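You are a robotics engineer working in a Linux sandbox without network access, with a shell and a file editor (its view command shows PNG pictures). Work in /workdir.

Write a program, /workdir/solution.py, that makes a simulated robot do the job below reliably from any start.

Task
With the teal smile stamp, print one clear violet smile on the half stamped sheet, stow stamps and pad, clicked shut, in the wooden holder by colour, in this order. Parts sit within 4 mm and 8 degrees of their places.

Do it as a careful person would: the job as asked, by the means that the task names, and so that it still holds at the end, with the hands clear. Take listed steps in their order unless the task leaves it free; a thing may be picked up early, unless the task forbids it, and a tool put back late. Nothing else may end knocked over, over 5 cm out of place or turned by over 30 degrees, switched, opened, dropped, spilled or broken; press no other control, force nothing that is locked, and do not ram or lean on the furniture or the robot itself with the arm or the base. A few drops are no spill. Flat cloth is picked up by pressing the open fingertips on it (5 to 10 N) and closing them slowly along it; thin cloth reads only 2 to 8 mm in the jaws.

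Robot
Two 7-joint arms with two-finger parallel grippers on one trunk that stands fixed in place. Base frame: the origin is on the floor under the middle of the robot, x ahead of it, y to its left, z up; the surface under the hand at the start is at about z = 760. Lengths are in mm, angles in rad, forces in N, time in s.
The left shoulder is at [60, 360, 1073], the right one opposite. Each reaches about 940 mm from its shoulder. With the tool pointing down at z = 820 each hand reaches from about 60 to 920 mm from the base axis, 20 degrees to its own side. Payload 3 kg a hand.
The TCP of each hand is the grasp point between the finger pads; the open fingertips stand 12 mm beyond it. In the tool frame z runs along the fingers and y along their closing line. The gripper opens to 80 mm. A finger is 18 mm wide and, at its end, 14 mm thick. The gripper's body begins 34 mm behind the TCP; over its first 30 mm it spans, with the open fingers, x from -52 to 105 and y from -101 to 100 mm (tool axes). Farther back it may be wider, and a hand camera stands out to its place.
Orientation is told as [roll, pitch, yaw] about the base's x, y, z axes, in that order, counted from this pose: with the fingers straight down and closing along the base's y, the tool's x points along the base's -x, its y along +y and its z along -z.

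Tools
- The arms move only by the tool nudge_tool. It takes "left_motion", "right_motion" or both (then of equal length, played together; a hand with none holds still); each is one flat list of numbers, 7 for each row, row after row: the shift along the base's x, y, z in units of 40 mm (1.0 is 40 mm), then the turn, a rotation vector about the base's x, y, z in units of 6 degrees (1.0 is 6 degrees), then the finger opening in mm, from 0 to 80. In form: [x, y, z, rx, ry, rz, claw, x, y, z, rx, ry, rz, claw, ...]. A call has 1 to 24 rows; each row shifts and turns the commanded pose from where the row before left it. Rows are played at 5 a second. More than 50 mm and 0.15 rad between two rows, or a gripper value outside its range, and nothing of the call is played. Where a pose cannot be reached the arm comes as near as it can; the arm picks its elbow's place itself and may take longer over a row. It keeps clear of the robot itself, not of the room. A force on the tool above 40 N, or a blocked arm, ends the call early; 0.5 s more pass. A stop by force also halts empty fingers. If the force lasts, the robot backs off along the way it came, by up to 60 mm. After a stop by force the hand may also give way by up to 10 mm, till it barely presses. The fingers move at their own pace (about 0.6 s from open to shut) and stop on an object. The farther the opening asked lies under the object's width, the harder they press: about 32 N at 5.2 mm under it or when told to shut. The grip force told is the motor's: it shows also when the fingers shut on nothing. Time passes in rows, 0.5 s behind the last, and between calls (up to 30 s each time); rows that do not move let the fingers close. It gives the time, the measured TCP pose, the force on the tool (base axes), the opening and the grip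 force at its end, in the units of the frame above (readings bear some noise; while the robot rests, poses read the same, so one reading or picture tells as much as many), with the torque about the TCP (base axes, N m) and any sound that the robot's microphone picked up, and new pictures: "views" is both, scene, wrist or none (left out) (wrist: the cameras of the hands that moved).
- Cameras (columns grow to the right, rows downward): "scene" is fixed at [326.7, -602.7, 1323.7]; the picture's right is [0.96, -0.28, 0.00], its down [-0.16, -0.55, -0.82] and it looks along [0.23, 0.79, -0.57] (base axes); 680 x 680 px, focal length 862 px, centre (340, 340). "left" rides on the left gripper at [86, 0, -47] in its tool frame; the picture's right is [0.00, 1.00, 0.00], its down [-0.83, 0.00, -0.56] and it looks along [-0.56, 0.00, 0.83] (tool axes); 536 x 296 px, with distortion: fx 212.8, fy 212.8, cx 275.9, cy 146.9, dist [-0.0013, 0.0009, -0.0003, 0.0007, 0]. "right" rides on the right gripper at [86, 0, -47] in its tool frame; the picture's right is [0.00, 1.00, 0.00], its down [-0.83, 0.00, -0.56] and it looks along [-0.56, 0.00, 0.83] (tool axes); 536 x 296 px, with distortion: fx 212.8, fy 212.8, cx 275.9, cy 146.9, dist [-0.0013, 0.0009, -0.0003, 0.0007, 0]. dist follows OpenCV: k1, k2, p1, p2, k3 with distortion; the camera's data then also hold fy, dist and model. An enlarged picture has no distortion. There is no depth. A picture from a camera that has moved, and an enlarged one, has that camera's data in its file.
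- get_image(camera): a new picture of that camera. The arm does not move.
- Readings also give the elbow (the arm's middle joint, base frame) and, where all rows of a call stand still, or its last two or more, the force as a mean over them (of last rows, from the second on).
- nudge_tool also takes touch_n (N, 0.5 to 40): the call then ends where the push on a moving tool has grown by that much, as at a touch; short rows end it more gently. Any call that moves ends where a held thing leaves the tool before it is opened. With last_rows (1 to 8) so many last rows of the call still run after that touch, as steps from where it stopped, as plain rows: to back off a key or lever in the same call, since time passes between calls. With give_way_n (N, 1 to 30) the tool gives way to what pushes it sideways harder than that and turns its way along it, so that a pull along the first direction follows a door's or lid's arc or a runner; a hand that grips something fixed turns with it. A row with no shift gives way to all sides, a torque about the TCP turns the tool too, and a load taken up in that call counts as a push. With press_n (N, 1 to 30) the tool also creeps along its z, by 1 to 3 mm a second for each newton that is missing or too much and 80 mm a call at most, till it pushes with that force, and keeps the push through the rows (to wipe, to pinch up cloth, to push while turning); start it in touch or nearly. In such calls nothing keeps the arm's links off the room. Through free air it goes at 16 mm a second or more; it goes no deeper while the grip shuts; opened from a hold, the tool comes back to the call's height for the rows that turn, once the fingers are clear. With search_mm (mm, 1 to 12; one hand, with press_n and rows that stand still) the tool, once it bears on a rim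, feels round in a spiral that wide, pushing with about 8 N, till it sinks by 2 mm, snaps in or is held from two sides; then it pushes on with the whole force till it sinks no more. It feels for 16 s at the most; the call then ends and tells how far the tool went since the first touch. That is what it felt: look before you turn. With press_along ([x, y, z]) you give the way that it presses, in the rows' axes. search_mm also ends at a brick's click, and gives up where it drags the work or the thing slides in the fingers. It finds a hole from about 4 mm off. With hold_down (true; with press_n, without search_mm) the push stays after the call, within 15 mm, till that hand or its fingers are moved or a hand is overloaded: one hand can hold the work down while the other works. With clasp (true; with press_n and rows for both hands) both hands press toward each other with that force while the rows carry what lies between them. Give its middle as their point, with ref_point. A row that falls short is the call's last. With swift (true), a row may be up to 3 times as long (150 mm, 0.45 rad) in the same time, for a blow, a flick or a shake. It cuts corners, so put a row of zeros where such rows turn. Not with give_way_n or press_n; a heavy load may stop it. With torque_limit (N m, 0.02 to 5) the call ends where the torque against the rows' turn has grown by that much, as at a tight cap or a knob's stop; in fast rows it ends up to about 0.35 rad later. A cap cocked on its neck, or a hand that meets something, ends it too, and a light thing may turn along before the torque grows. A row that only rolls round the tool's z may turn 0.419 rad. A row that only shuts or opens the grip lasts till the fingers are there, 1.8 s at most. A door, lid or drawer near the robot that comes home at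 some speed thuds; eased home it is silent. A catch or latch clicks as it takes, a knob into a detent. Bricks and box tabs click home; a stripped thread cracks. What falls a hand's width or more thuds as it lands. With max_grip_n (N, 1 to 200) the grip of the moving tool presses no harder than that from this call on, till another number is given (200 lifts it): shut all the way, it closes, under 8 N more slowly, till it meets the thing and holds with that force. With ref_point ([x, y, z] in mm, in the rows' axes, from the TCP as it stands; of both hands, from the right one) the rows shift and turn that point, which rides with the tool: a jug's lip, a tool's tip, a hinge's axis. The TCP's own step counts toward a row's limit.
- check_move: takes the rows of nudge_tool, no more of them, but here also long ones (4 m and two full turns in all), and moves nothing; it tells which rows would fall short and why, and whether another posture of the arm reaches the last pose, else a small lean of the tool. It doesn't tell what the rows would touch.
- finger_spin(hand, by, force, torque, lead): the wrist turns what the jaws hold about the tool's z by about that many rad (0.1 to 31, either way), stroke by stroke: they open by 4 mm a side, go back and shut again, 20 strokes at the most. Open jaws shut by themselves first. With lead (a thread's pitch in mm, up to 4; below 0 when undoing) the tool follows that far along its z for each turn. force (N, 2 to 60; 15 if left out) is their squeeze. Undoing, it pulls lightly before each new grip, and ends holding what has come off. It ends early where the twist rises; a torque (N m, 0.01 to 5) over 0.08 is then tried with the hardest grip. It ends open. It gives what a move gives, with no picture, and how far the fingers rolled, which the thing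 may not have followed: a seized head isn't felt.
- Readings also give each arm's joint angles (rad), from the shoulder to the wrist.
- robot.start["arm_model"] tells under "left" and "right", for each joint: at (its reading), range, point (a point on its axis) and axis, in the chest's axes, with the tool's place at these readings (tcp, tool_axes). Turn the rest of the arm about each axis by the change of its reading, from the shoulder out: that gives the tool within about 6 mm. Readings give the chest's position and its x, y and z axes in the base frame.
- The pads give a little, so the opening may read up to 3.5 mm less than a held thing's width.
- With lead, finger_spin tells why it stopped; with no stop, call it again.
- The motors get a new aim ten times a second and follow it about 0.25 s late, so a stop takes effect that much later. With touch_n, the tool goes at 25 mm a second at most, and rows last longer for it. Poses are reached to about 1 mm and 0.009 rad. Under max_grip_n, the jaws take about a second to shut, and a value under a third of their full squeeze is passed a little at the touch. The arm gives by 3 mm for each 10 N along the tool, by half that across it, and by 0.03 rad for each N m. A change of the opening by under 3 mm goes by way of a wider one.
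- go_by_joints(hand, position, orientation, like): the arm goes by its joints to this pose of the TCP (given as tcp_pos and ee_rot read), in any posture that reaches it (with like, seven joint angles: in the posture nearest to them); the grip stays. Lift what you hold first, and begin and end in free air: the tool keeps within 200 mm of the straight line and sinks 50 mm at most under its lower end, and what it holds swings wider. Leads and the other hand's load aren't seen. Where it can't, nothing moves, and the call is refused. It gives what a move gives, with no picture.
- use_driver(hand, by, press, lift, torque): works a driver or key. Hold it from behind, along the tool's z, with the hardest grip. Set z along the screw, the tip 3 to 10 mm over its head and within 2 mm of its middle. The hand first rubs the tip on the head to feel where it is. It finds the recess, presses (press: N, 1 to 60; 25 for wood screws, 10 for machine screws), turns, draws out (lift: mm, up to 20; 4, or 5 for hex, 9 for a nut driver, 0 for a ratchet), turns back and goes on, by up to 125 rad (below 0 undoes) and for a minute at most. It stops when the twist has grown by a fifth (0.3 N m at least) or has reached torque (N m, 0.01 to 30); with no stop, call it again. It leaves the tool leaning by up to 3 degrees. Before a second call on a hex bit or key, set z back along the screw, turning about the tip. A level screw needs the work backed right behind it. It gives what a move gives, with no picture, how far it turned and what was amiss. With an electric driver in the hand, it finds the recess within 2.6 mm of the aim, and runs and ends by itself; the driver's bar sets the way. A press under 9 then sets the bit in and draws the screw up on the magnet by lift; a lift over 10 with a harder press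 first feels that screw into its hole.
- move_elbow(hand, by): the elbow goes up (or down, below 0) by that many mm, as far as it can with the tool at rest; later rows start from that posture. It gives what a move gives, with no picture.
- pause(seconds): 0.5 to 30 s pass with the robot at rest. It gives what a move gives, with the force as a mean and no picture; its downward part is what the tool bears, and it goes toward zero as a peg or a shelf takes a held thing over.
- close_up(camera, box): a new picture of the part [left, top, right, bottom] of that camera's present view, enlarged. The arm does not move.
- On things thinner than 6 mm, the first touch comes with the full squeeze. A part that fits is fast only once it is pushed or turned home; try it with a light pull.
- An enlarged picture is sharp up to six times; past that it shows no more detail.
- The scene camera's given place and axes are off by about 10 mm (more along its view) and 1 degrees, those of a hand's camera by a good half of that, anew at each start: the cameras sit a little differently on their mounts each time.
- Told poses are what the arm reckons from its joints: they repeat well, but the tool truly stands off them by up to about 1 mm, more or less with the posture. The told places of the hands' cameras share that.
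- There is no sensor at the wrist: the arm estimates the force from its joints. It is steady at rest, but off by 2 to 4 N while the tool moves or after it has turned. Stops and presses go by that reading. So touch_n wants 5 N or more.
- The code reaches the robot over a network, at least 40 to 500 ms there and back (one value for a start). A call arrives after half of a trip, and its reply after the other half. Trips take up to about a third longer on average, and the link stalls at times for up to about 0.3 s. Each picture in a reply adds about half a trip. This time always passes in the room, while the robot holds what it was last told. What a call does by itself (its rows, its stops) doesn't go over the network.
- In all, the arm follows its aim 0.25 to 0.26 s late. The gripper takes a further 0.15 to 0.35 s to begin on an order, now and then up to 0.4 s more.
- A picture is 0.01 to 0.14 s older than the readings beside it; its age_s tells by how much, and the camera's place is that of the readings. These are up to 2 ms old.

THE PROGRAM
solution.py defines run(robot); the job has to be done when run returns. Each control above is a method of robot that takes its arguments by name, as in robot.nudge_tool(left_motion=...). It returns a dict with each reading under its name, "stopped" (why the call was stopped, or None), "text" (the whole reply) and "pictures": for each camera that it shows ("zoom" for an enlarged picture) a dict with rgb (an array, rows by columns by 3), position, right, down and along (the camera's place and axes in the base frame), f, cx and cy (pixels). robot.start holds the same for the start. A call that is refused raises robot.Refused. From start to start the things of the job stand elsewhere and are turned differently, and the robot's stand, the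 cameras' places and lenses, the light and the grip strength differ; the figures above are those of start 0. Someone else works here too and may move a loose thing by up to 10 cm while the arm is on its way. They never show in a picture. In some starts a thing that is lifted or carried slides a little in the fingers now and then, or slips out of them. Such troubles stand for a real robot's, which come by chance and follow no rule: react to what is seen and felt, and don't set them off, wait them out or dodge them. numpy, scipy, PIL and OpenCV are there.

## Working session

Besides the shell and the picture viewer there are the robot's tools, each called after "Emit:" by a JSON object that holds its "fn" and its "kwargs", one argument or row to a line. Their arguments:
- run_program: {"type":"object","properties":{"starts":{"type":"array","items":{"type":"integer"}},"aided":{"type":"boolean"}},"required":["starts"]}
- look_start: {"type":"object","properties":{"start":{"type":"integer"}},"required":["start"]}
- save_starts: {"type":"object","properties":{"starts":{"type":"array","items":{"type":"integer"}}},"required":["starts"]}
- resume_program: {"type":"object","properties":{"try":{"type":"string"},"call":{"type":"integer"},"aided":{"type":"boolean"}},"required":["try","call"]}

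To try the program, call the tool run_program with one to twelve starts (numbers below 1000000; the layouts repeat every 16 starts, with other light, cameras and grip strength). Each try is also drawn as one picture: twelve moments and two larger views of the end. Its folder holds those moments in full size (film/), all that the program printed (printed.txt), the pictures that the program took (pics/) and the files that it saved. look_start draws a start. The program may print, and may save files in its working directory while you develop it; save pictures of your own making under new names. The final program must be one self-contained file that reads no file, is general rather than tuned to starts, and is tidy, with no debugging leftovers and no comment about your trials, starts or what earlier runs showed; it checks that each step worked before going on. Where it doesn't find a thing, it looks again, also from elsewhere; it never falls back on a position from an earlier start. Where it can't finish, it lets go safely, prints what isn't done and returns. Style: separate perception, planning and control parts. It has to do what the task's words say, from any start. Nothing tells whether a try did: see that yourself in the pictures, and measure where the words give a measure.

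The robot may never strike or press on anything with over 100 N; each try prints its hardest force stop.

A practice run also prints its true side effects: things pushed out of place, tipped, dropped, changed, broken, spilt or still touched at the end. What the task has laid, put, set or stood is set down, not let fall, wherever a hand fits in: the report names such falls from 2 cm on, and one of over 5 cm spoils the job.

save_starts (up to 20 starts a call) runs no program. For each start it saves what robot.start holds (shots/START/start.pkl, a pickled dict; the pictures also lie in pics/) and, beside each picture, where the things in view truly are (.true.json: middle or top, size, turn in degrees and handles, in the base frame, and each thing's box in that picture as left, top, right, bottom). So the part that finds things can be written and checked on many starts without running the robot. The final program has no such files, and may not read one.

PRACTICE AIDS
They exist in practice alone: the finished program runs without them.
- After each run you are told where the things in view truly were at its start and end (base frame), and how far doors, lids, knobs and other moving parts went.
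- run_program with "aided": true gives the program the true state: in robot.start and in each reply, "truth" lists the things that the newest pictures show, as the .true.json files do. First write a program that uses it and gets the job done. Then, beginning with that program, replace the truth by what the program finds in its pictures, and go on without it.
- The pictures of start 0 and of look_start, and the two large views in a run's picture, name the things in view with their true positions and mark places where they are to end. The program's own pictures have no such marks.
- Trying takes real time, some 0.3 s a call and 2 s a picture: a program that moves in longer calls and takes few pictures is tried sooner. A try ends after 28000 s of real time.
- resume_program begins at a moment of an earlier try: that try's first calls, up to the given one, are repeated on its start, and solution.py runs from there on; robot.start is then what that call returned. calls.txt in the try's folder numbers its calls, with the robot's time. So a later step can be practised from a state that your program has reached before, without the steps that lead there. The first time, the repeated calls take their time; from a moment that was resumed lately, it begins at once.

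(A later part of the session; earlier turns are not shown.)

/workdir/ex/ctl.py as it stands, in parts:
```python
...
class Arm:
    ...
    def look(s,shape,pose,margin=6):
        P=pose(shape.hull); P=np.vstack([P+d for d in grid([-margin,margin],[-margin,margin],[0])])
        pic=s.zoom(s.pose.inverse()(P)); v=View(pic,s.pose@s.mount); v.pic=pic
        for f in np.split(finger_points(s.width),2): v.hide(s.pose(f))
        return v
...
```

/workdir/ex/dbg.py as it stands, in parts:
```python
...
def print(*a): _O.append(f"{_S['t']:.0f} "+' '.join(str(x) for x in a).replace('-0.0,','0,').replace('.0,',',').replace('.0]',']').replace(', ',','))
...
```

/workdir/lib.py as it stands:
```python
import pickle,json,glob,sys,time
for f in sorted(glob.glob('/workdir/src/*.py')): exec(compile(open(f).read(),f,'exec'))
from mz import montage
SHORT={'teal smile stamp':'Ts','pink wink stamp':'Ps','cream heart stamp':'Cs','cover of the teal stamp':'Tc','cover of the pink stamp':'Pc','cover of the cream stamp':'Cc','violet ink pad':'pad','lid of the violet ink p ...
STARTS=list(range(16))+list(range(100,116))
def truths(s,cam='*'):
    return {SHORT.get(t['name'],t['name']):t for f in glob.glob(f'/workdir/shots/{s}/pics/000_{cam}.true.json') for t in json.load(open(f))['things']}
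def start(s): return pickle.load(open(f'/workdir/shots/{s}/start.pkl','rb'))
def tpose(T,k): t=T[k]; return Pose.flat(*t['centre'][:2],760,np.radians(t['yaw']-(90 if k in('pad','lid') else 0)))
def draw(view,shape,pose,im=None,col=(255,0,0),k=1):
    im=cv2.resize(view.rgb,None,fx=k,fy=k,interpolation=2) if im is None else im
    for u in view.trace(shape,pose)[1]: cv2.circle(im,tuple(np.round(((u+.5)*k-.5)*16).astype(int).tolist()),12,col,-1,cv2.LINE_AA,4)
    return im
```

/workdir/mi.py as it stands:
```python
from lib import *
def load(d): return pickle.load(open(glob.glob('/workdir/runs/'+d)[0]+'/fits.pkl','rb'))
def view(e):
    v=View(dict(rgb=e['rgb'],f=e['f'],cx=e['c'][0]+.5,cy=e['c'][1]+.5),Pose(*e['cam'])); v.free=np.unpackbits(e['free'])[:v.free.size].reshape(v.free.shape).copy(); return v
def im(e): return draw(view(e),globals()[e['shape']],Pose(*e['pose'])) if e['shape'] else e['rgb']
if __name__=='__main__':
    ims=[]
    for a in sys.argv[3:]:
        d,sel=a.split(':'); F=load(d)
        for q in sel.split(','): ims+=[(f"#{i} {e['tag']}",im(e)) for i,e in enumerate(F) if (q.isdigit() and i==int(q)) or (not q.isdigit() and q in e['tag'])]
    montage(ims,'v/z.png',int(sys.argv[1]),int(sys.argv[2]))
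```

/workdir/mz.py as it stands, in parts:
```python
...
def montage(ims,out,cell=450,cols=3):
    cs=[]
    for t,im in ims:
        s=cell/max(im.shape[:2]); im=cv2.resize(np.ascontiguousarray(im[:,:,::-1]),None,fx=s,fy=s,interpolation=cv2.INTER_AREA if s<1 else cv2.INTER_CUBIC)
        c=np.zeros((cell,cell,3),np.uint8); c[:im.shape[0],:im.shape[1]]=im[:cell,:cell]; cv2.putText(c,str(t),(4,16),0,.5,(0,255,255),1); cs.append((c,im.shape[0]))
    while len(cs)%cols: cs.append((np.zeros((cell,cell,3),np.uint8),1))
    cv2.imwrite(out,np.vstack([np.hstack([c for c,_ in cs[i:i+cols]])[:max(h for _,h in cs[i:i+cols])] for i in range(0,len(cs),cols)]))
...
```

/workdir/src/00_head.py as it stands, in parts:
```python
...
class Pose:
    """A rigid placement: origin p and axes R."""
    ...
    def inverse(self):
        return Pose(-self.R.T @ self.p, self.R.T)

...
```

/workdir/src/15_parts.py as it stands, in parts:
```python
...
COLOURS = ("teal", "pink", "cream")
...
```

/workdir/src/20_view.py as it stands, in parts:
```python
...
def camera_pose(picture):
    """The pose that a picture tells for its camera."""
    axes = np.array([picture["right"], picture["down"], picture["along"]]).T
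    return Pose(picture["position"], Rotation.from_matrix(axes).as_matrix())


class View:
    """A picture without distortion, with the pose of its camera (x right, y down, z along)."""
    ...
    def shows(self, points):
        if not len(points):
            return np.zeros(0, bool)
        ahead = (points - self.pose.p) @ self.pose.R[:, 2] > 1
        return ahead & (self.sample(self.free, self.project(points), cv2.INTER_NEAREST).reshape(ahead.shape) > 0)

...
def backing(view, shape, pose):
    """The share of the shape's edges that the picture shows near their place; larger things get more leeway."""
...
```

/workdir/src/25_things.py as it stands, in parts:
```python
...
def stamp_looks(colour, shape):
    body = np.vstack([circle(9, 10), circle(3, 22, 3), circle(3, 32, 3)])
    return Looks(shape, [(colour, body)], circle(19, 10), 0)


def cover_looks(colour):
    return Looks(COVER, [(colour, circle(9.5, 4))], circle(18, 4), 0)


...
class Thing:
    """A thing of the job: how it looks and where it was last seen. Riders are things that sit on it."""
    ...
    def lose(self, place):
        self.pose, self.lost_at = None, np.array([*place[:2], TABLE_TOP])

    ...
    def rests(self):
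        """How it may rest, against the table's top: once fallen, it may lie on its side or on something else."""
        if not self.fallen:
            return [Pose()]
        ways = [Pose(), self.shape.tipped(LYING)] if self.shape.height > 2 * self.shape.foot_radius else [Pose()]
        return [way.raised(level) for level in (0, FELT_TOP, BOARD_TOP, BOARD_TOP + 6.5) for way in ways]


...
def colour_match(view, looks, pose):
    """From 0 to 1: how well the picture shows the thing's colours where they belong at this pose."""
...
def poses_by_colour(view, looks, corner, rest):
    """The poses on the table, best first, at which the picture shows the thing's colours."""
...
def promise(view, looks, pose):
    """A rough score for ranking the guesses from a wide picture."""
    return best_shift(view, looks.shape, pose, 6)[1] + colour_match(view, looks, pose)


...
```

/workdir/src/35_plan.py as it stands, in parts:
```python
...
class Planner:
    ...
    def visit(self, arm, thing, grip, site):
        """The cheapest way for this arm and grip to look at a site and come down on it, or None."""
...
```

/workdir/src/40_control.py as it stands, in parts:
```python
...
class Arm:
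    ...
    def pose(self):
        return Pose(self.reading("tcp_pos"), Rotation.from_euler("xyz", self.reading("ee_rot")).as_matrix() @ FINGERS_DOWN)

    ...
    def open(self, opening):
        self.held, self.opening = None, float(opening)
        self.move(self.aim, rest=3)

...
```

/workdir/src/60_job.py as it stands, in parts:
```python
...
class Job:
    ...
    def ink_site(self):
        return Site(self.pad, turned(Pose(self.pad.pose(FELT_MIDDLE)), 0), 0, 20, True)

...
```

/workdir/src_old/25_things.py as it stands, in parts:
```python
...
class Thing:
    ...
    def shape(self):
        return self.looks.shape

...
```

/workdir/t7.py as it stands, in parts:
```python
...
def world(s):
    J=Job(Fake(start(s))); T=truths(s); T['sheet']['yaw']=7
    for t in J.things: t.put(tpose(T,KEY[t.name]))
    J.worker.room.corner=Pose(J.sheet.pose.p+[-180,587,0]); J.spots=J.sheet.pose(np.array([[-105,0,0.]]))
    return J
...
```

```bash
cd /workdir; ls runs/045_start10; tail -3 runs/045_start10/calls.txt; cat runs/045_start10/printed.txt | head -5; grep -v "NOT" runs/045_start9/out.txt | cut -c1-140 | sed -n '14,200p' | grep -v "press 11\|released\|done:\|heard snap"
```

```text
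calls.txt
film
film.png
fits.pkl
out.txt
pics
printed.txt
solution.py
4840 9043.4 s go_by_joints
4841 9045.8 s go_by_joints
4842 9047.7 s go_by_joints
8    #15 see cream stamp [872.7,-50.5,760] [0,0,-0] d 2.6 sc 0.92 col 1.00 ([873,-50,780],173,0)
8    #16 see sheet [675.1,-343.2,760] [0,0,7.3] d 0.1 sc 1.00 col 1.00 ([673,-341,760],None,None)
8    grip teal stamp ('right',0,[0,0,31],3)
21    #18 see teal stamp [748.5,-72.5,760] [0,0,0.3] d 1.2 sc 1.00 col 1.00 ([749,-72,780],-93,0)
38 DROP teal stamp ([613,-225,771],-151,101)
40 ink the teal stamp: the teal stamp slipped out of the fingers
44    #21 see teal stamp [604,-208.9,774.2] [180,79,119.5] d 2.9 sc 0.97 col 0.93 ([613,-225,771],-151,101)
44    grip teal stamp ('right',-80,[-8,0,29],1)
50    #23 see teal stamp [603.7,-208.1,774.2] [180,79,119.6] d 0.8 sc 0.94 col 1.00 ([613,-225,771],-151,101)
62 aside teal stamp [848.2,-173.5,762.6] [0,16,72]
77    touch [0,-0.6,-0.6] w 18.5 ([850,-168,782],-16,16)
81    grip teal stamp ('right',12,[-1,0,32],3)
87    #29 see teal stamp [848.6,-174.6,760] [0,0,72.1] d 0.6 sc 1.00 col 1.00 ([848,-175,780],-16,0)
102 SLID #31 False ([0,0.1,2.2],[0,0,-0])
102    #33 see pad [589.9,-144.4,760] [0,0,176.9] d 1.9 sc 0.83 col 0.88 ([589,-144,766],-93,0)
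114    touch [0.7,0.3,0.3] w 17.5 ([590,-146,792],-19,0)
134    grip teal stamp ('right',0,[0,0,52],1)
137    #39 see teal stamp [579.5,-416.3,760] [0,0,-11.3] d 0.5 sc 1.00 col 1.00 ([579,-416,780],-42,0)
139    blank True
148    grip teal stamp ('right',0,[0,0,31],3)
152    #43 see teal stamp [579.3,-415.1,760] [0,0,-11.3] d 1.3 sc 1.00 col 1.00 ([579,-415,780],-42,0)
164 inked 0.41
166    #48 see teal cover [604.9,-56.8,760] [0,0,0.3] d 3.0 sc 1.00 col 0.94 ([605,-57,763],-157,0)
176    touch [-0.2,-0.1,-0.4] w 18.2 ([605,-57,782],-8,1)
178    press 8 [604.8,-57.2,792.6] ([605,-57,781],-8,0)
189    #53 see holder [753.3,50.4,760] [0,0,-103.9] d 2.2 sc 0.96 col 1.00 ([754,50,774],-104,0)
200    touch [0.7,0.6,-0.6] w 18.2 ([698,17,801],89,0)
206    #55 see teal stamp [698.5,17,779.8] [0,0,109.5] d 0.2 sc 0.93 col 1.00 ([698,17,802],89,0)
206    grip pink stamp ('right',0,[0,0,31],3)
211    #57 see pink stamp [668.6,-74.5,760] [0,0,0.3] d 1.7 sc 1.00 col 1.00 ([669,-74,780],-53,0)
229 DROP pink stamp ([658,107,771],-60,101)
231 shut the pink stamp: the pink stamp slipped out of the fingers
234    #60 see pink stamp [642.2,95.9,774.2] [180,79,-146.5] d 5.7 sc 0.97 col 0.98 ([658,107,771],-60,101)
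234    grip pink stamp ('right',-61,[-6,0,19],1)
245    #62 see pink stamp [642.1,95.3,774.2] [180,79,-145.8] d 0.6 sc 0.85 col 0.91 ([658,107,771],-60,101)
257 SLID #64 False ([-4.8,0.4,-1.7],[-1,1,0])
257    grip pink stamp ('right',-80,[-8,0,29],2)
257 aside pink stamp [646.5,125.4,774.2] [-180,79,90.3]
275    touch [-0.1,0.6,-0.4] w 19.7 ([647,107,770],-176,101)
279    grip pink stamp ('right',-80,[-8,0,29],1)
282    #68 see pink stamp [647.6,126.7,773.7] [179.8,79.2,88.4] d 1.4 sc 0.97 col 1.00 ([647,107,770],-176,101)
294 aside pink stamp [622.1,25.3,762.6] [0,16,90]
306    touch [0.6,0.2,-0.6] w 18.2 ([623,30,782],-26,16)
311    grip pink stamp ('right',0,[0,0,31],3)
317    #74 see pink stamp [622.8,23,760] [0,0,90.2] d 2.4 sc 1.00 col 1.00 ([622,23,780],-27,0)
329    #78 see pink cover [601.4,98.5,760] [0,0,0.3] d 2.4 sc 1.00 col 1.00 ([600,99,763],-25,0)
332 SLID #79 False ([0,0.1,2.1],[0,0,-0])
341    touch [0.3,0,-0.8] w 17.8 ([602,99,782],-5,0)
344    press 8 [601.4,98,794.2] ([601,98,782],-5,0)
352    #83 see holder [753.5,48.8,760] [0,0,-104.2] d 1.6 sc 0.95 col 1.00 ([754,50,774],-104,0)
364    touch [0.1,0.3,-0.3] w 17.8 ([742,4,802],14,0)
369    #85 see pink stamp [742.4,4.4,779.8] [0,0,-14.3] d 0.1 sc 0.95 col 1.00 ([742,5,802],14,0)
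369    grip cream stamp ('right',-40,[6,0,38],3)
381    #87 see cream stamp [873.3,-50.1,760] [0,0,-0] d 0.7 sc 0.93 col 1.00 ([873,-50,780],173,0)
405 DROP cream stamp ([646,23,771],-114,101)
407 shut the cream stamp: the cream stamp slipped out of the fingers
411    #90 see cream stamp [557,14.3,760] [0,0,0.3] d 1.8 sc 0.56 col 0.93 ([646,23,771],-114,101)
411    #97 see cream stamp [557,14.3,760] [0,0,0.3] d 1.8 sc 0.58 col 0.93 ([646,23,771],-114,101)
411    #104 see cream stamp [627.2,24.8,774.2] [-180,79,174.6] d 1.1 sc 0.96 col 0.82 ([646,23,771],-114,101)
411    grip cream stamp ('left',-61,[-6,0,19],1)
441    #106 see cream stamp [627.4,24.2,774.2] [180,79,174.9] d 0.5 sc 0.88 col 1.00 ([646,23,771],-114,101)
453    grip cream stamp ('left',-80,[-8,0,29],2)
453 aside cream stamp [621.9,50.3,774.2] [180,79,0.3]
471    touch [0.1,0.2,-0.6] w 22.6 ([603,51,771],76,100)
476    grip cream stamp ('left',-80,[-8,0,29],1)
479    #112 see cream stamp [623.2,52.9,773.5] [-178.6,79.1,3.3] d 2.6 sc 0.95 col 0.99 ([602,52,771],69,101)
490 SLID #114 False ([0.6,0.1,-1.7],[0,0,0])
490 aside cream stamp [596.8,75.2,763.4] [0,21,108]
504    touch [0.7,-0.3,7.5] w 18.7 ([595,81,789],84,22)
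508    grip cream stamp ('left',22,[-2,0,35],3)
518    #126 see cream stamp [596.3,73,760] [0,0,0] d 1.1 sc 0.97 col 1.00 ([597,72,780],92,0)
518    #127 see pink stamp [909.3,-61.2,774.6] [180,79,157.7] d 2.0 sc 0.66 col 0.92 ([742,5,802],14,0)
518    #128 see pink stamp [909.2,-61.2,774.6] [180,79,157.7] d 25.6 sc 0.66 col 0.92 ([742,5,802],14,0)
518    #129 see pink stamp [909.6,-61.2,774.6] [-180,79,157.1] d 46.5 sc 0.61 col 0.92 ([742,5,802],14,0)
518    #133 see pink stamp [740.5,7.8,779.8] [0,0,0.3] d 26.2 sc 0.72 col 0.62 ([742,5,802],14,0)
518    grip cream stamp ('left',22,[-2,0,35],3)
552    #135 see cream stamp [596.8,72.7,760] [0,0,0] d 0.6 sc 0.99 col 1.00 ([597,72,780],92,0)
565    #139 see cream cover [557.5,14.8,760] [0,0,0.3] d 3.0 sc 0.99 col 1.00 ([557,15,763],106,0)
565    #140 see pink stamp [956.3,-48,774.6] [180,79,167.7] d 42.9 sc 0.52 col 1.00 ([742,5,802],14,0)
565    #141 see pink stamp [952.2,-47.8,774.6] [180,79,172.9] d 25.0 sc 0.58 col 1.00 ([742,5,802],14,0)
565    #142 see pink stamp [950.4,-48,774.6] [-180,79,177.1] d 73.1 sc 0.55 col 0.96 ([742,5,802],14,0)
565    #144 see pink stamp [951.2,-47.7,774.6] [180,79,172.4] d 72.3 sc 0.62 col 0.99 ([742,5,802],14,0)
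578    touch [0.1,0,-0.2] w 17.5 ([558,15,782],81,1)
581    press 8 [555.6,16.7,795.4] ([558,15,782],81,1)
591    #149 see holder [753.6,49.5,760] [0,0,-104.2] d 0.7 sc 0.96 col 1.00 ([754,50,774],-104,0)
604    touch [0.7,-0.3,0.2] w 17.5 ([787,-7,802],134,1)
609    #151 see cream stamp [787.1,-6.5,779.8] [0,0,19.6] d 0.4 sc 0.84 col 1.00 ([787,-7,802],134,0)
609    grip lid ('right',0,[0,0,15],2)
623    #153 see lid [735.5,-144.8,760] [0,0,-179.7] d 1.1 sc 0.97 col 1.00 ([735,-144,766],-90,0)
623    grip lid ('right',0,[0,0,15],2)
626    #155 see lid [735.1,-144.6,760] [0,0,-179.8] d 0.4 sc 0.99 col 1.00 ([735,-144,766],-90,0)
639    #159 see pad [589.8,-144,760] [0,0,176.8] d 0.4 sc 0.89 col 0.82 ([589,-144,766],-93,0)
649    touch [0.6,0,1] w 58.8 ([591,-146,773],-93,1)
657    press 8 [590.1,-146.4,783.4] ([590,-146,773],-93,3)
660    press 15 [590.4,-146.3,783.2] ([591,-146,773],-93,4)
660 shut the pad: the pad did not click shut; it stopped 0.9 mm over its seat
662 SLID #161 False ([-0.3,0.4,2.2],[-1,-1,0])
662 aside lid [572.2,0,760] [0,0,-36]
680    touch [0.2,0.1,0.1] w 58.8 ([572,1,767],54,2)
684    grip lid ('right',0,[0,0,15],2)
692    #165 see lid [571.8,0.6,760] [0,0,-35.4] d 0.7 sc 0.99 col 1.00 ([572,1,766],54,0)
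707    #169 see pad [587.9,-146,760] [0,0,177] d 2.8 sc 0.90 col 1.00 ([588,-146,766],-93,0)
717    touch [0.1,0.2,-1.4] w 58.8 ([588,-148,772],-93,0)
724    press 8 [587.2,-148.2,782.5] ([587,-148,770],-93,0)
727    press 15 [587.2,-148.1,782.4] ([587,-148,770],-93,0)
732    grip pad ('left',0,[0,2,22],2)
748    #172 see pad [587,-145.6,760] [0,0,177.2] d 0.5 sc 1.00 col 1.00 ([587,-145,766],-93,0)
764    #177 see holder [754.9,49.9,760] [0,0,-104.1] d 1.4 sc 0.94 col 1.00 ([754,50,774],-104,0)
778    touch [-0.1,-0.1,0.3] w 59.0 ([762,83,786],-105,0)
784    #179 see pad [762.4,82.7,779.8] [0,0,165.7] d 0.7 sc 0.98 col 1.00 ([762,83,786],-105,0)
789    #180 see holder [754.7,49.1,760] [0,0,-104.1] d 0.8 sc 0.99 col 1.00 ([754,50,774],-104,0)
789    #181 see teal stamp [699.5,15.5,779.8] [0,0,109.3] d 0.5 sc 0.93 col 1.00 ([699,16,802],89,0)
789    #182 see pink stamp [743.3,4.2,779.8] [0,0,-14.2] d 0.1 sc 0.93 col 1.00 ([742,5,802],14,0)
789    #183 see cream stamp [787.9,-7,779.8] [0,0,19.7] d 0.1 sc 0.96 col 1.00 ([787,-7,802],134,0)
789    #184 see pad [762.7,82,779.8] [0,0,165.6] d 0.3 sc 0.96 col 1.00 ([762,83,786],-105,0)
798 cpu 107
```

```bash
cd /workdir && sed -n '14,32p' runs/045_start0/out.txt | cut -c1-140; grep -c NOT runs/045_start0/out.txt; grep " see teal" runs/045_start0/out.txt | cut -c1-120 | head; du -sh runs; df -h . | tail -1
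```

```text
9    #11 see sheet [626.5,-242.3,760] [0,0,7.2] d 2.5 sc 1.00 col 1.00 ([623,-241,760],None,None)
9    #12 see sheet [626.5,-242.3,760] [0,0,7.2] d 0.0 sc 1.00 col 1.00 ([623,-241,760],None,None)
9 done: find a blank place
9    grip teal stamp ('right',0,[0,0,31],3)
19    #14 see teal stamp [704.6,24.4,760] [0,0,0.4] d 1.9 sc 1.00 col 1.00 ([705,24,780],-113,0)
36    heard thud,thud,thud
36 DROP teal stamp ([663,-125,12],37,98)
38 ink the teal stamp: the teal stamp slipped out of the fingers
42    #17 see teal stamp [517.9,0.8,774.2] [-180,79,-82.2] d 4.5 sc 0.52 col 0.77 ([596,-58,11],92,101)
42    #18 NOT teal stamp [517.1,11.6,760] [0,0,0.4] d 3.3 sc 0.30 col 0.79 ([596,-58,11],92,101)
42    #19 NOT teal stamp [518,0.6,774.2] [-180,79,-81.5] d 18.3 sc 0.48 col 0.79 ([596,-58,11],92,101)
42    #20 see teal stamp [518.8,0.8,774.2] [180,79,-76.3] d 25.9 sc 0.51 col 0.78 ([596,-58,11],92,101)
42    #21 NOT teal stamp [519.2,1,774.2] [180,79,-75.7] d 19.6 sc 0.42 col 0.78 ([596,-58,11],92,101)
42    #22 NOT teal stamp [517.9,0.8,774.2] [-180,79,-82.3] d 4.4 sc 0.45 col 0.77 ([596,-58,11],92,101)
42    #23 NOT teal stamp [517.1,11.6,760] [0,0,0.4] d 3.3 sc 0.29 col 0.79 ([596,-58,11],92,101)
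42    #24 NOT teal stamp [518.6,0.7,774.2] [-180,79,-77.2] d 17.7 sc 0.50 col 0.79 ([596,-58,11],92,101)
42    #25 NOT teal stamp [518.6,0.8,774.2] [180,79,-77.4] d 25.9 sc 0.45 col 0.78 ([596,-58,11],92,101)
42    #26 NOT teal stamp [519.1,0.9,774.2] [180,79,-76.5] d 19.5 sc 0.46 col 0.78 ([596,-58,11],92,101)
60    #28 NOT teal stamp [512.7,9.2,760] [0,0,0.4] d 5.4 sc 0.47 col 0.71 ([596,-58,11],92,101)
626
9    #7 see teal stamp [706.4,23.6,760] [0,0,0.4] d 1.0 sc 1.00 col 1.00 ([705,24,780],-113,0)
9    #8 see teal cover [520,13.3,760] [0,0,0.4] d 1.2 sc 0.98 col 1.00 ([518,15,763],7,0)
19    #14 see teal stamp [704.6,24.4,760] [0,0,0.4] d 1.9 sc 1.00 col 1.00 ([705,24,780],-113,0)
42    #17 see teal stamp [517.9,0.8,774.2] [-180,79,-82.2] d 4.5 sc 0.52 col 0.77 ([596,-58,11],92,101)
42    #20 see teal stamp [518.8,0.8,774.2] [180,79,-76.3] d 25.9 sc 0.51 col 0.78 ([596,-58,11],92,101)
60    #33 see teal stamp [626.6,141.6,800.5] [-180,79,-43.4] d 6.8 sc 0.52 col 0.64 ([596,-58,11],92,101)
60    #34 see teal stamp [595.3,161.7,800.5] [180,79,166.3] d 9.6 sc 0.51 col 0.57 ([596,-58,11],92,101)
83    #40 see teal stamp [531.9,8.8,774.2] [180,79,-32.5] d 24.2 sc 0.51 col 0.79 ([596,-58,11],92,101)
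228    #84 see teal stamp [516.5,15.5,760] [0,0,0.4] d 1.6 sc 0.58 col 1.00 ([596,-58,11],92,101)
273    #93 see teal stamp [517,1.3,774.2] [-180,79,-80.9] d 5.5 sc 0.52 col 0.79 ([596,-58,11],92,101)
6.2G	runs
/dev/vda        252G  7.8G   74G  10% /
```

```bash
cd /workdir; grep -v "^[0-9]*    " runs/045_start10/out.txt | cut -c1-130 | head -50; grep -B5 -A1 "DROP pink" runs/045_start10/out.txt | cut -c1-130 | head -20; cat > t24.py <<'E'
from t7 import *
J=world(0); P=J.worker.planner; t=J.stamp; g=t.grips[0][1]
v=P.visit('right',t,g,J.ink_site()); print(v.hover.p,v.look.p,J.worker.room.corner.p)
for s in range(16):
    J=world(s); c=J.worker.room.corner; print(s,[int(c.inverse()(x)[0]) for x in [J.pad.pose.p,J.spots[0]]+[k.bottom.pose.p for k in J.kits[:3]]],end='; ')
E
python3 t24.py
```

```text
9 done: find a blank place
50 done: ink the teal stamp
76 done: print the smile
90 inked 0.4
90 done: check the print
111 done: shut the teal stamp
117 DROP teal stamp ([554,116,770],-110,101)
119 stow the teal stamp: the teal stamp slipped out of the fingers
146 aside teal stamp [571.3,124.5,763.5] [0,16,-36]
197 done: stow the teal stamp
230 DROP pink stamp ([698,183,791],-159,101)
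232 shut the pink stamp: the pink stamp slipped out of the fingers
380 aside pink stamp [821.1,151.2,774.2] [180,79,90.4]
417 SLID #166 False ([-2.6,-0.3,0.6],[0,5,-0])
417 aside pink stamp [846.1,151.4,762.6] [0,16,36]
475 done: shut the pink stamp
481 DROP pink stamp ([700,-49,770],45,101)
482 stow the pink stamp: the pink stamp slipped out of the fingers
510 stow the pink stamp: the fingers did not close on the pink stamp
1787 stow the pink stamp: the robot refused go_by_joints: it found no way there; nothing moved
3451 stow the pink stamp: the pink stamp does not stay in its place
5622 stow the pink stamp: the pink stamp does not stay in its place
7604 stow the pink stamp: the pink stamp does not stay in its place
9043 stow the pink stamp: the robot refused go_by_joints: it found no way there; nothing moved
9048 not done: stow the pink stamp,shut the cream stamp,stow the cream stamp,shut the pad,stow the pad,check the holder
9048 cpu 7956
196    released
197    #59 see teal stamp [644.7,120.3,779.8] [0,0,-38.7] d 0.4 sc 0.96 col 1.00 ([645,120,802],-24,0)
197 done: stow the teal stamp
197    grip pink stamp ('left',12,[-1,0,32],3)
212    #61 see pink stamp [682.5,43.5,760] [0,0,0.4] d 2.4 sc 0.99 col 1.00 ([683,44,780],17,0)
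230 DROP pink stamp ([698,183,791],-159,101)
232 shut the pink stamp: the pink stamp slipped out of the fingers
--
466    touch [0.1,-0.6,-0.3] w 16.0 ([672,281,782],-60,1)
468    press 8 [672,275.1,799.1] ([672,280,782],-60,1)
471    press 11 [671.7,274.6,799.1] ([672,281,782],-60,1)
475    #176 NOT pink cover [673,284.3,760] [0,0,0.4] d 2.7 sc 0.00 col 0.04 ([673,246,844],-6,1)
475 done: shut the pink stamp
481 DROP pink stamp ([700,-49,770],45,101)
482 stow the pink stamp: the pink stamp slipped out of the fingers
[517.60060919 -89.73494217 858.4       ] [517.60060919 -89.73494217 858.4       ] [443. 346. 760.]
0 [75, 75, 75, 62, 102]; 1 [115, 75, 114, 87, 53]; 2 [152, 75, 130, 79, 65]; 3 [143, 75, 83, 60, 104]; 4 [115, 75, 104, 93, 167]; 5 [121, 75, 70, 78, 82]; 6 [90, 75, 75, 93, 102]; 7 [114, 75, 51, 65, 52]; 8 [130, 75, 70, 47, 67]; 9 [96, 75, 112, 107, 64]; 10 [140, 75, 103, 178, 48]; 11 [78, 75, 93, 57, 92]; 12 [110, 75, 85, 54, 109]; 13 [92, 75, 81, 186, 102]; 14 [125, 75, 59, 79, 119]; 15 [134, 75, 101, 88, 108]; 
```

```bash
cd /workdir && awk '$1>=230 && $1<=560' runs/045_start10/out.txt | grep -v "NOT\|sc 0.[56]" | cut -c1-150 | head -50; echo; awk '$1>560' runs/045_start10/out.txt | grep " see pink" | grep -v "sc 0.5\|sc 0.6[0-4]" | awk '{print $6,$11,$13}' | sed 's/\.[0-9],/,/g' | head -40 | tr '\n' ';'
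```

```text
230 DROP pink stamp ([698,183,791],-159,101)
232 shut the pink stamp: the pink stamp slipped out of the fingers
257    #90 see pink stamp [464.6,-116.8,782.8] [158.8,60.1,156.8] d 37.6 sc 0.81 col 0.72 ([698,183,791],-159,101)
257    #91 see pink stamp [465.1,-117.4,784] [159.6,60.4,157.7] d 34.8 sc 0.82 col 0.72 ([698,183,791],-159,101)
257    #93 see pink stamp [465.5,-116.5,784.7] [159.1,60.3,157.1] d 24.5 sc 0.83 col 0.96 ([698,183,791],-159,101)
257    grip pink stamp ('left',61,[-6,0,19],1)
324    corner None
362    #156 see pink stamp [698.7,199.6,794] [180,79,92.3] d 10.0 sc 0.94 col 1.00 ([698,183,791],-159,101)
362    grip pink stamp ('left',79,[-4,0,21],1)
370    #158 see pink stamp [697,201.2,794] [180,79,92.8] d 2.4 sc 0.94 col 1.00 ([698,183,791],-159,101)
380    grip pink stamp ('left',-80,[-8,0,29],2)
380 aside pink stamp [821.1,151.2,774.2] [180,79,90.4]
393    touch [0.2,-0.2,0] w 20.7 ([821,132,771],-160,101)
398    released
398    grip pink stamp ('left',-80,[-8,0,29],1)
406    #164 see pink stamp [818,151.6,774.2] [179.1,79.1,91.5] d 3.3 sc 0.90 col 0.99 ([819,132,771],-165,101)
417 SLID #166 False ([-2.6,-0.3,0.6],[0,5,-0])
417 aside pink stamp [846.1,151.4,762.6] [0,16,36]
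434    touch [-0.2,-0.5,2] w 16.8 ([851,154,782],-113,17)
438    released
438    grip pink stamp ('left',-40,[6,0,38],3)
444    #170 see pink stamp [848.6,149.4,760] [0,0,35.8] d 3.0 sc 0.93 col 1.00 ([848,149,780],-114,0)
456    #174 see pink cover [671.8,281.9,760] [0,0,0.4] d 2.9 sc 1.00 col 1.00 ([671,281,763],-6,0)
466    heard snap
466    touch [0.1,-0.6,-0.3] w 16.0 ([672,281,782],-60,1)
468    press 8 [672,275.1,799.1] ([672,280,782],-60,1)
471    press 11 [671.7,274.6,799.1] ([672,281,782],-60,1)
475 done: shut the pink stamp
481 DROP pink stamp ([700,-49,770],45,101)
482 stow the pink stamp: the pink stamp slipped out of the fingers
486    #178 see pink stamp [698.6,-26,774.6] [180,79,96.5] d 7.4 sc 0.92 col 1.00 ([700,-49,770],45,101)
486    grip pink stamp ('right',53,[-10,0,37],1)
500    #180 see pink stamp [697.4,-27.4,774.6] [180,79,96.2] d 1.9 sc 0.89 col 1.00 ([700,-49,770],45,101)
509    heard thud
510 stow the pink stamp: the fingers did not close on the pink stamp

[816,-254,774.6] 0.73 0.53;[735,-338,774.6] 0.81 0.93;[723,-334,774.6] 0.75 0.97;[713,-174,774.6] 0.84 0.85;[718,-175,774.6] 0.81 0.61;[727,-337,774.6] 0.82 0.98;[733,-338,774.6] 0.77 0.96;[816,-254,774.6] 0.74 0.51;[713,-138,774.6] 0.85 0.69;[730,-339,774.6] 0.77 0.64;[733,-338,774.6] 0.78 0.95;[737,-340,774.6] 0.80 0.72;[727,-339,774.6] 0.85 0.94;[728,-339,774.6] 0.83 0.90;[714,-175,774.6] 0.86 0.80;[718,-176,774.6] 0.86 0.66;[713,-176,774.6] 0.86 0.71;[729,-342,774.6] 0.81 0.76;[737,-340,774.6] 0.77 0.93;[735,-337,774.6] 0.78 0.56;[727,-336,774.6] 0.82 0.88;[714,-174,774.6] 0.85 0.70;[732,-339,774.6] 0.83 0.74;[726,-338,774.6] 0.83 0.95;[713,-173,774.6] 0.85 0.67;[816,-254,774.6] 0.69 0.61;[706,-176,774.6] 0.74 0.62;[728,-338,774.6] 0.80 0.76;[736,-340,774.6] 0.78 0.86;[735,-338,774.6] 0.75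 0.95;[735,-338,774.6] 0.76 1.00;[736,-339,774.6] 0.76 0.82;[727,-337,774.6] 0.86 0.94;[713,-174,774.6] 0.82 0.63;
```

```bash
cd /workdir && ls -la runs/045_start10/fits.pkl && cat > t25.py <<'E'
from mi import *
out=[]
for d in ('045_start10','045_start9','045_start0','042_start13'):
    F=load(d); n=0
    for i,e in enumerate(F):
        if e['name'] and 'stamp' in e['name'] and 'NO' not in e['tag']:
            p=Pose(*e['pose']); sh=globals()[e['shape']]; ok=np.linalg.norm(p(sh.middle)-e['truth'][e['name']]['centre'])<9
            if ok and not p.lying and i%3: continue
            if not ok:
                if backing(view(e),sh,p)<.6 or (d=='045_start10' and i>200 and i%6): continue
            e['ok']=ok; e['id']=f'{d[-2:]}#{i}'; out.append(e)
    if d=='045_start10': montage([(f"#{i} {F[i]['tag']}",im(F[i])) for i in (178,180,181,90,93,156)]+[(e['id'],im(e)) for e in out[-12::6]],'v/z.png',400,4)
pickle.dump(out,open('lying.pkl','wb')); print(len(out),sum(e['ok'] for e in out))
E
python3 t25.py
```

```text
-rw-r--r-- 1 agent agent 1526133478 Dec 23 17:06 runs/045_start10/fits.pklTraceback (most recent call last):
  File "/workdir/t25.py", line 4, in <module>
    F=load(d); n=0
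  File "/workdir/mi.py", line 2, in load
    def load(d): return pickle.load(open(glob.glob('/workdir/runs/'+d)[0]+'/fits.pkl','rb'))
                        ~~~~~~~~~~~^^^^^^^^^^^^^^^^^^^^^^^^^^^^^^^^^^^^^^^^^^^^^^^^^^^^^^^^^
EOFError: Ran out of input
```

View /workdir/v/z.png

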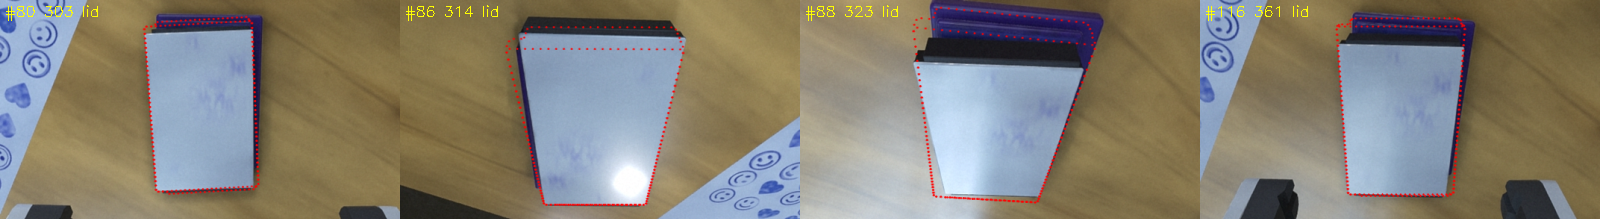

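```bash
cd /workdir && rm runs/045_start10/fits.pkl; ls runs/045_start10/pics | wc -l; ls runs/045_start10/pics | grep png | sed -n '1,4p;$p'; awk '$2>=484 && $2<=520' runs/045_start10/calls.txt | tr '\n' ';'; sed -i "s/('045_start10','045_start9'/('045_start9'/" t25.py; python3 t25.py
```

```text
8294
000_left.png
000_right.png
000_scene.png
001_zoom.png
995_zoom.png
396 484.2 s nudge_tool;397 485.7 s go_by_joints;398 485.8 s get_image;399 486.5 s close_up;400 489.4 s go_by_joints;401 491.6 s go_by_joints;402 493.0 s go_by_joints;403 494.4 s nudge_tool;404 496.4 s go_by_joints;405 498.3 s go_by_joints;406 500.2 s go_by_joints;407 500.3 s get_image;408 500.4 s close_up;409 501.8 s nudge_tool;410 502.9 s nudge_tool;411 503.0 s get_image;412 504.8 s nudge_tool;413 505.8 s nudge_tool;414 506.7 s nudge_tool;415 508.7 s nudge_tool;416 510.2 s nudge_tool;417 511.9 s nudge_tool;418 513.0 s nudge_tool;419 514.8 s nudge_tool;420 516.3 s go_by_joints;421 516.3 s get_image;422 517.0 s close_up;423 517.9 s close_up;424 518.6 s close_up;425 518.7 s close_up;426 518.9 s close_up;427 519.0 s close_up;428 519.8 s close_up;31 22
```

```bash
cd /workdir && n=$(awk '$1<=407 && ($4=="get_image"||$4=="close_up")' runs/045_start10/calls.txt | wc -l); echo $n; python3 - <<E
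from mi import *
from PIL import Image
ims=[(str(k),np.array(Image.open(glob.glob(f'runs/045_start10/pics/{k:03d}_*.png')[0]).convert('RGB'))) for k in ($n,$n+1,$n+2,$n+3,$n-89,$n-86,$n-23)]
L=pickle.load(open('lying.pkl','rb'))
ims+=[(e['id']+e['name'],im(e)) for e in L if not e['ok']][::2]
montage(ims,'v/z.png',400,4)
E
```

```text
187Traceback (most recent call last):
  File "<stdin>", line 3, in <module>
IndexError: list index out of range
```

View /workdir/v/z.png

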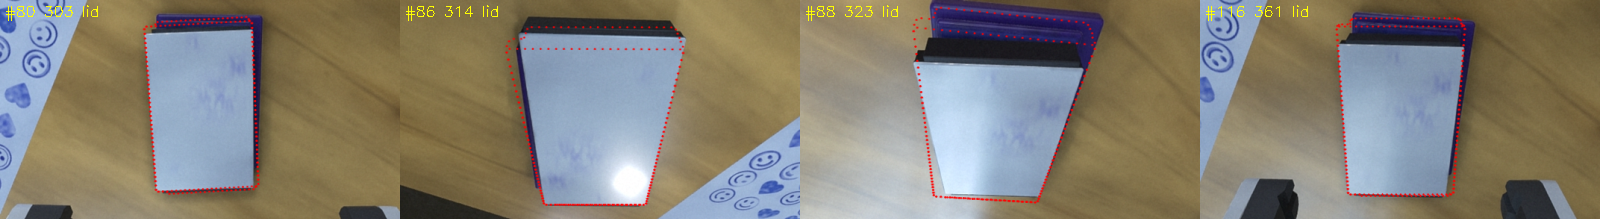

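```bash
cd /workdir; rm -f v/z.png; python3 - <<E
from mi import *
from PIL import Image
ims=[]
for k in (407,408,411,421):
    g=glob.glob(f'runs/045_start10/pics/{k:03d}_*.png')
    if g: ims.append((str(k),np.array(Image.open(g[0]).convert('RGB'))))
L=pickle.load(open('lying.pkl','rb'))
ims+=[(e['id']+e['name'],im(e)) for e in L if not e['ok']][::2][:4]
montage(ims,'v/z.png',400,4); print(len(ims))
E
awk '$2>=256 && $2<=275' runs/045_start10/calls.txt | tr '\n' ';'
```

```text
4
228 256.7 s go_by_joints;229 256.7 s get_image;230 257.4 s close_up;231 258.0 s close_up;232 258.2 s close_up;233 259.0 s close_up;234 259.1 s close_up;235 259.2 s close_up;236 259.4 s close_up;237 267.8 s close_up;238 268.5 s close_up;239 269.1 s close_up;240 269.6 s close_up;241 270.3 s close_up;242 273.2 s nudge_tool;
```

```bash
cd /workdir && ls runs/045_start10/pics | grep png | sort -n | sed -n '1,8p;180,200p' | tr '\n' ' '; python3 - <<E
from mi import *
from PIL import Image
fs=sorted(glob.glob('runs/045_start10/pics/*.png'),key=lambda f:int(f.split('/')[-1].split('_')[0]))[3:]
calls=[l.split() for l in open('runs/045_start10/calls.txt')]; calls=[int(c[0]) for c in calls if len(c)>3 and c[3] in('get_image','close_up')]; print(len(fs),len(calls))
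ims=[(str(k),np.array(Image.open(fs[calls.index(k)]).convert('RGB'))) for k in (407,408,411,421,237,238,240,229)]
L=pickle.load(open('lying.pkl','rb'))
ims+=[(e['id']+e['name'],im(e)) for e in L if not e['ok']][::2][:4]
montage(ims,'v/z.png',400,4); print(len(ims))
E
```

```text
000_left.png 000_right.png 000_scene.png 001_zoom.png 002_zoom.png 003_zoom.png 004_zoom.png 005_left.png 403_zoom.png 406_left.png 414_zoom.png 415_left.png 416_zoom.png 419_zoom.png 433_zoom.png 436_scene.png 440_left.png 441_zoom.png 449_right.png 450_zoom.png 453_right.png 464_right.png 465_zoom.png 466_zoom.png 467_zoom.png 468_zoom.png 469_zoom.png 470_zoom.png 471_zoom.png 4144 4144
12
```

View /workdir/v/z.png

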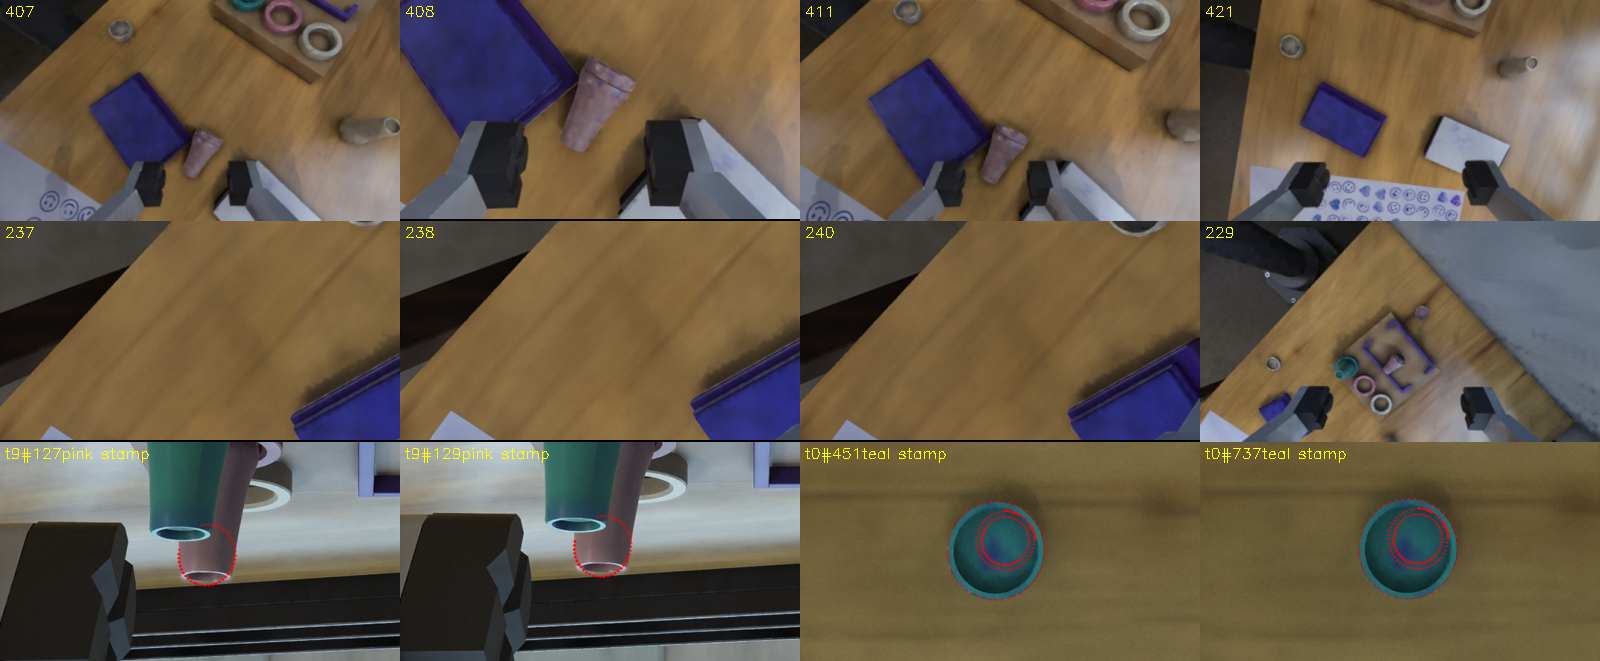

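```bash
cd /workdir && cat > t26.py <<'E'
from mi import *
from PIL import Image
out=[]
fs=sorted(glob.glob('runs/045_start10/pics/*.png'),key=lambda f:int(f.split('/')[-1].split('_')[0]))[3:]
calls=[l.split() for l in open('runs/045_start10/calls.txt')]; calls=[c for c in calls if len(c)>3 and c[3] in('get_image','close_up')]
for f,c in zip(fs,calls):
    t=float(c[1])
    if 'zoom' in f or 'scene' in f: continue
    for a,b,name,sh,ce in ((119,124,'teal','SHUT_STAMP',[554,116,770]),(232,363,'pink','STAMP',[698,183,791]),(482,487,'pink','SHUT_STAMP',[700,-49,770])):
        if a<t<b:
            d=json.load(open(f[:-3]+'json')); d['rgb']=np.array(Image.open(f).convert('RGB')); v=View(d,camera_pose(d))
            out.append(dict(id=f'10@{t}',rgb=v.rgb,f=v.f,c=v.centre,cam=(v.pose.p,v.pose.R),free=np.packbits(v.free),colour=name,shape=sh,centre=ce,corner=[493,346,760],fallen=True,kind='stamp'))
for d in sorted(glob.glob('runs/04[125]_*/fits.pkl')):
    d=d.split('/')[1]
    if d=='045_start0': continue
    F=load(d); first=True
    for i,e in enumerate(F[:-1]):
        if 'wide' in e['tag'] and i and F[i+1]['name']:
            T=F[i+1]['truth']; c=np.array(T['sheet']['centre'])+[-180,587,0]; n=F[i+1]['name']
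            for m in ([f'{c_} {k}' for c_ in COLOURS for k in('stamp','cover')] if first else [n] if 'stamp' in n and T[n]['tilt']>60 else []):
                if m in T: out.append(dict(e,id=f'{d[4:]}#{i}',colour=m.split()[0],kind=m.split()[1],shape='STAMP',centre=T[m]['centre'],corner=c,fallen=not first))
            first=False
pickle.dump(out,open('wides.pkl','wb')); print(len(out))
E
python3 t26.py; cat > t27.py <<'E'
from mi import *
R={0:[],1:[]}; t0=time.time()
for e in pickle.load(open('wides.pkl','rb')):
    v=view(e)
    if not v.shows(np.array([e['centre']],float))[0]: continue
    t=Thing('x',stamp_looks(e['colour'],globals()[e['shape']]) if e['kind']=='stamp' else cover_looks(e['colour']))
    if e['fallen']: t.lose(np.array(e['centre']))
    found=[]
    for rest in t.rests(): found+=[p for p in poses_by_colour(v,t.looks,Pose(e['corner']),rest) if colour_match(v,t.looks,p)>.5 and (p(t.shape.hull)[:,2].min()-760-(19.8 if e['centre'][2]>785 else 0))**2<4][:4]
    found.sort(key=lambda p:-promise(v,t.looks,p)); d=[np.linalg.norm(p(t.shape.middle)-e['centre']) for p in found]
    r=next((k for k,x in enumerate(d) if x<16),None); R[e['fallen']].append(r)
    if r is None or r>1: print(e['id'],e['colour'],e['kind'],r,end='; ')
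print('\n',Counter(R[0]),Counter(R[1]),time.time()-t0)
E
python3 t27.py
```

```text
90
10@238.7 pink stamp 2; 10@256.7 pink stamp 2; start1#1 cream cover 2; start12#1 cream stamp None; start11#1 cream stamp None; start13#1 cream stamp None; start14#1 cream stamp None; start2#1 pink cover 2; start3#1 cream stamp None; start9#1 cream stamp None; start9#111 cream stamp None; 
 Counter({0: 50, 1: 8, None: 6, 2: 2}) Counter({0: 9, 1: 4, 2: 2, None: 1}) 16.955013275146484
```

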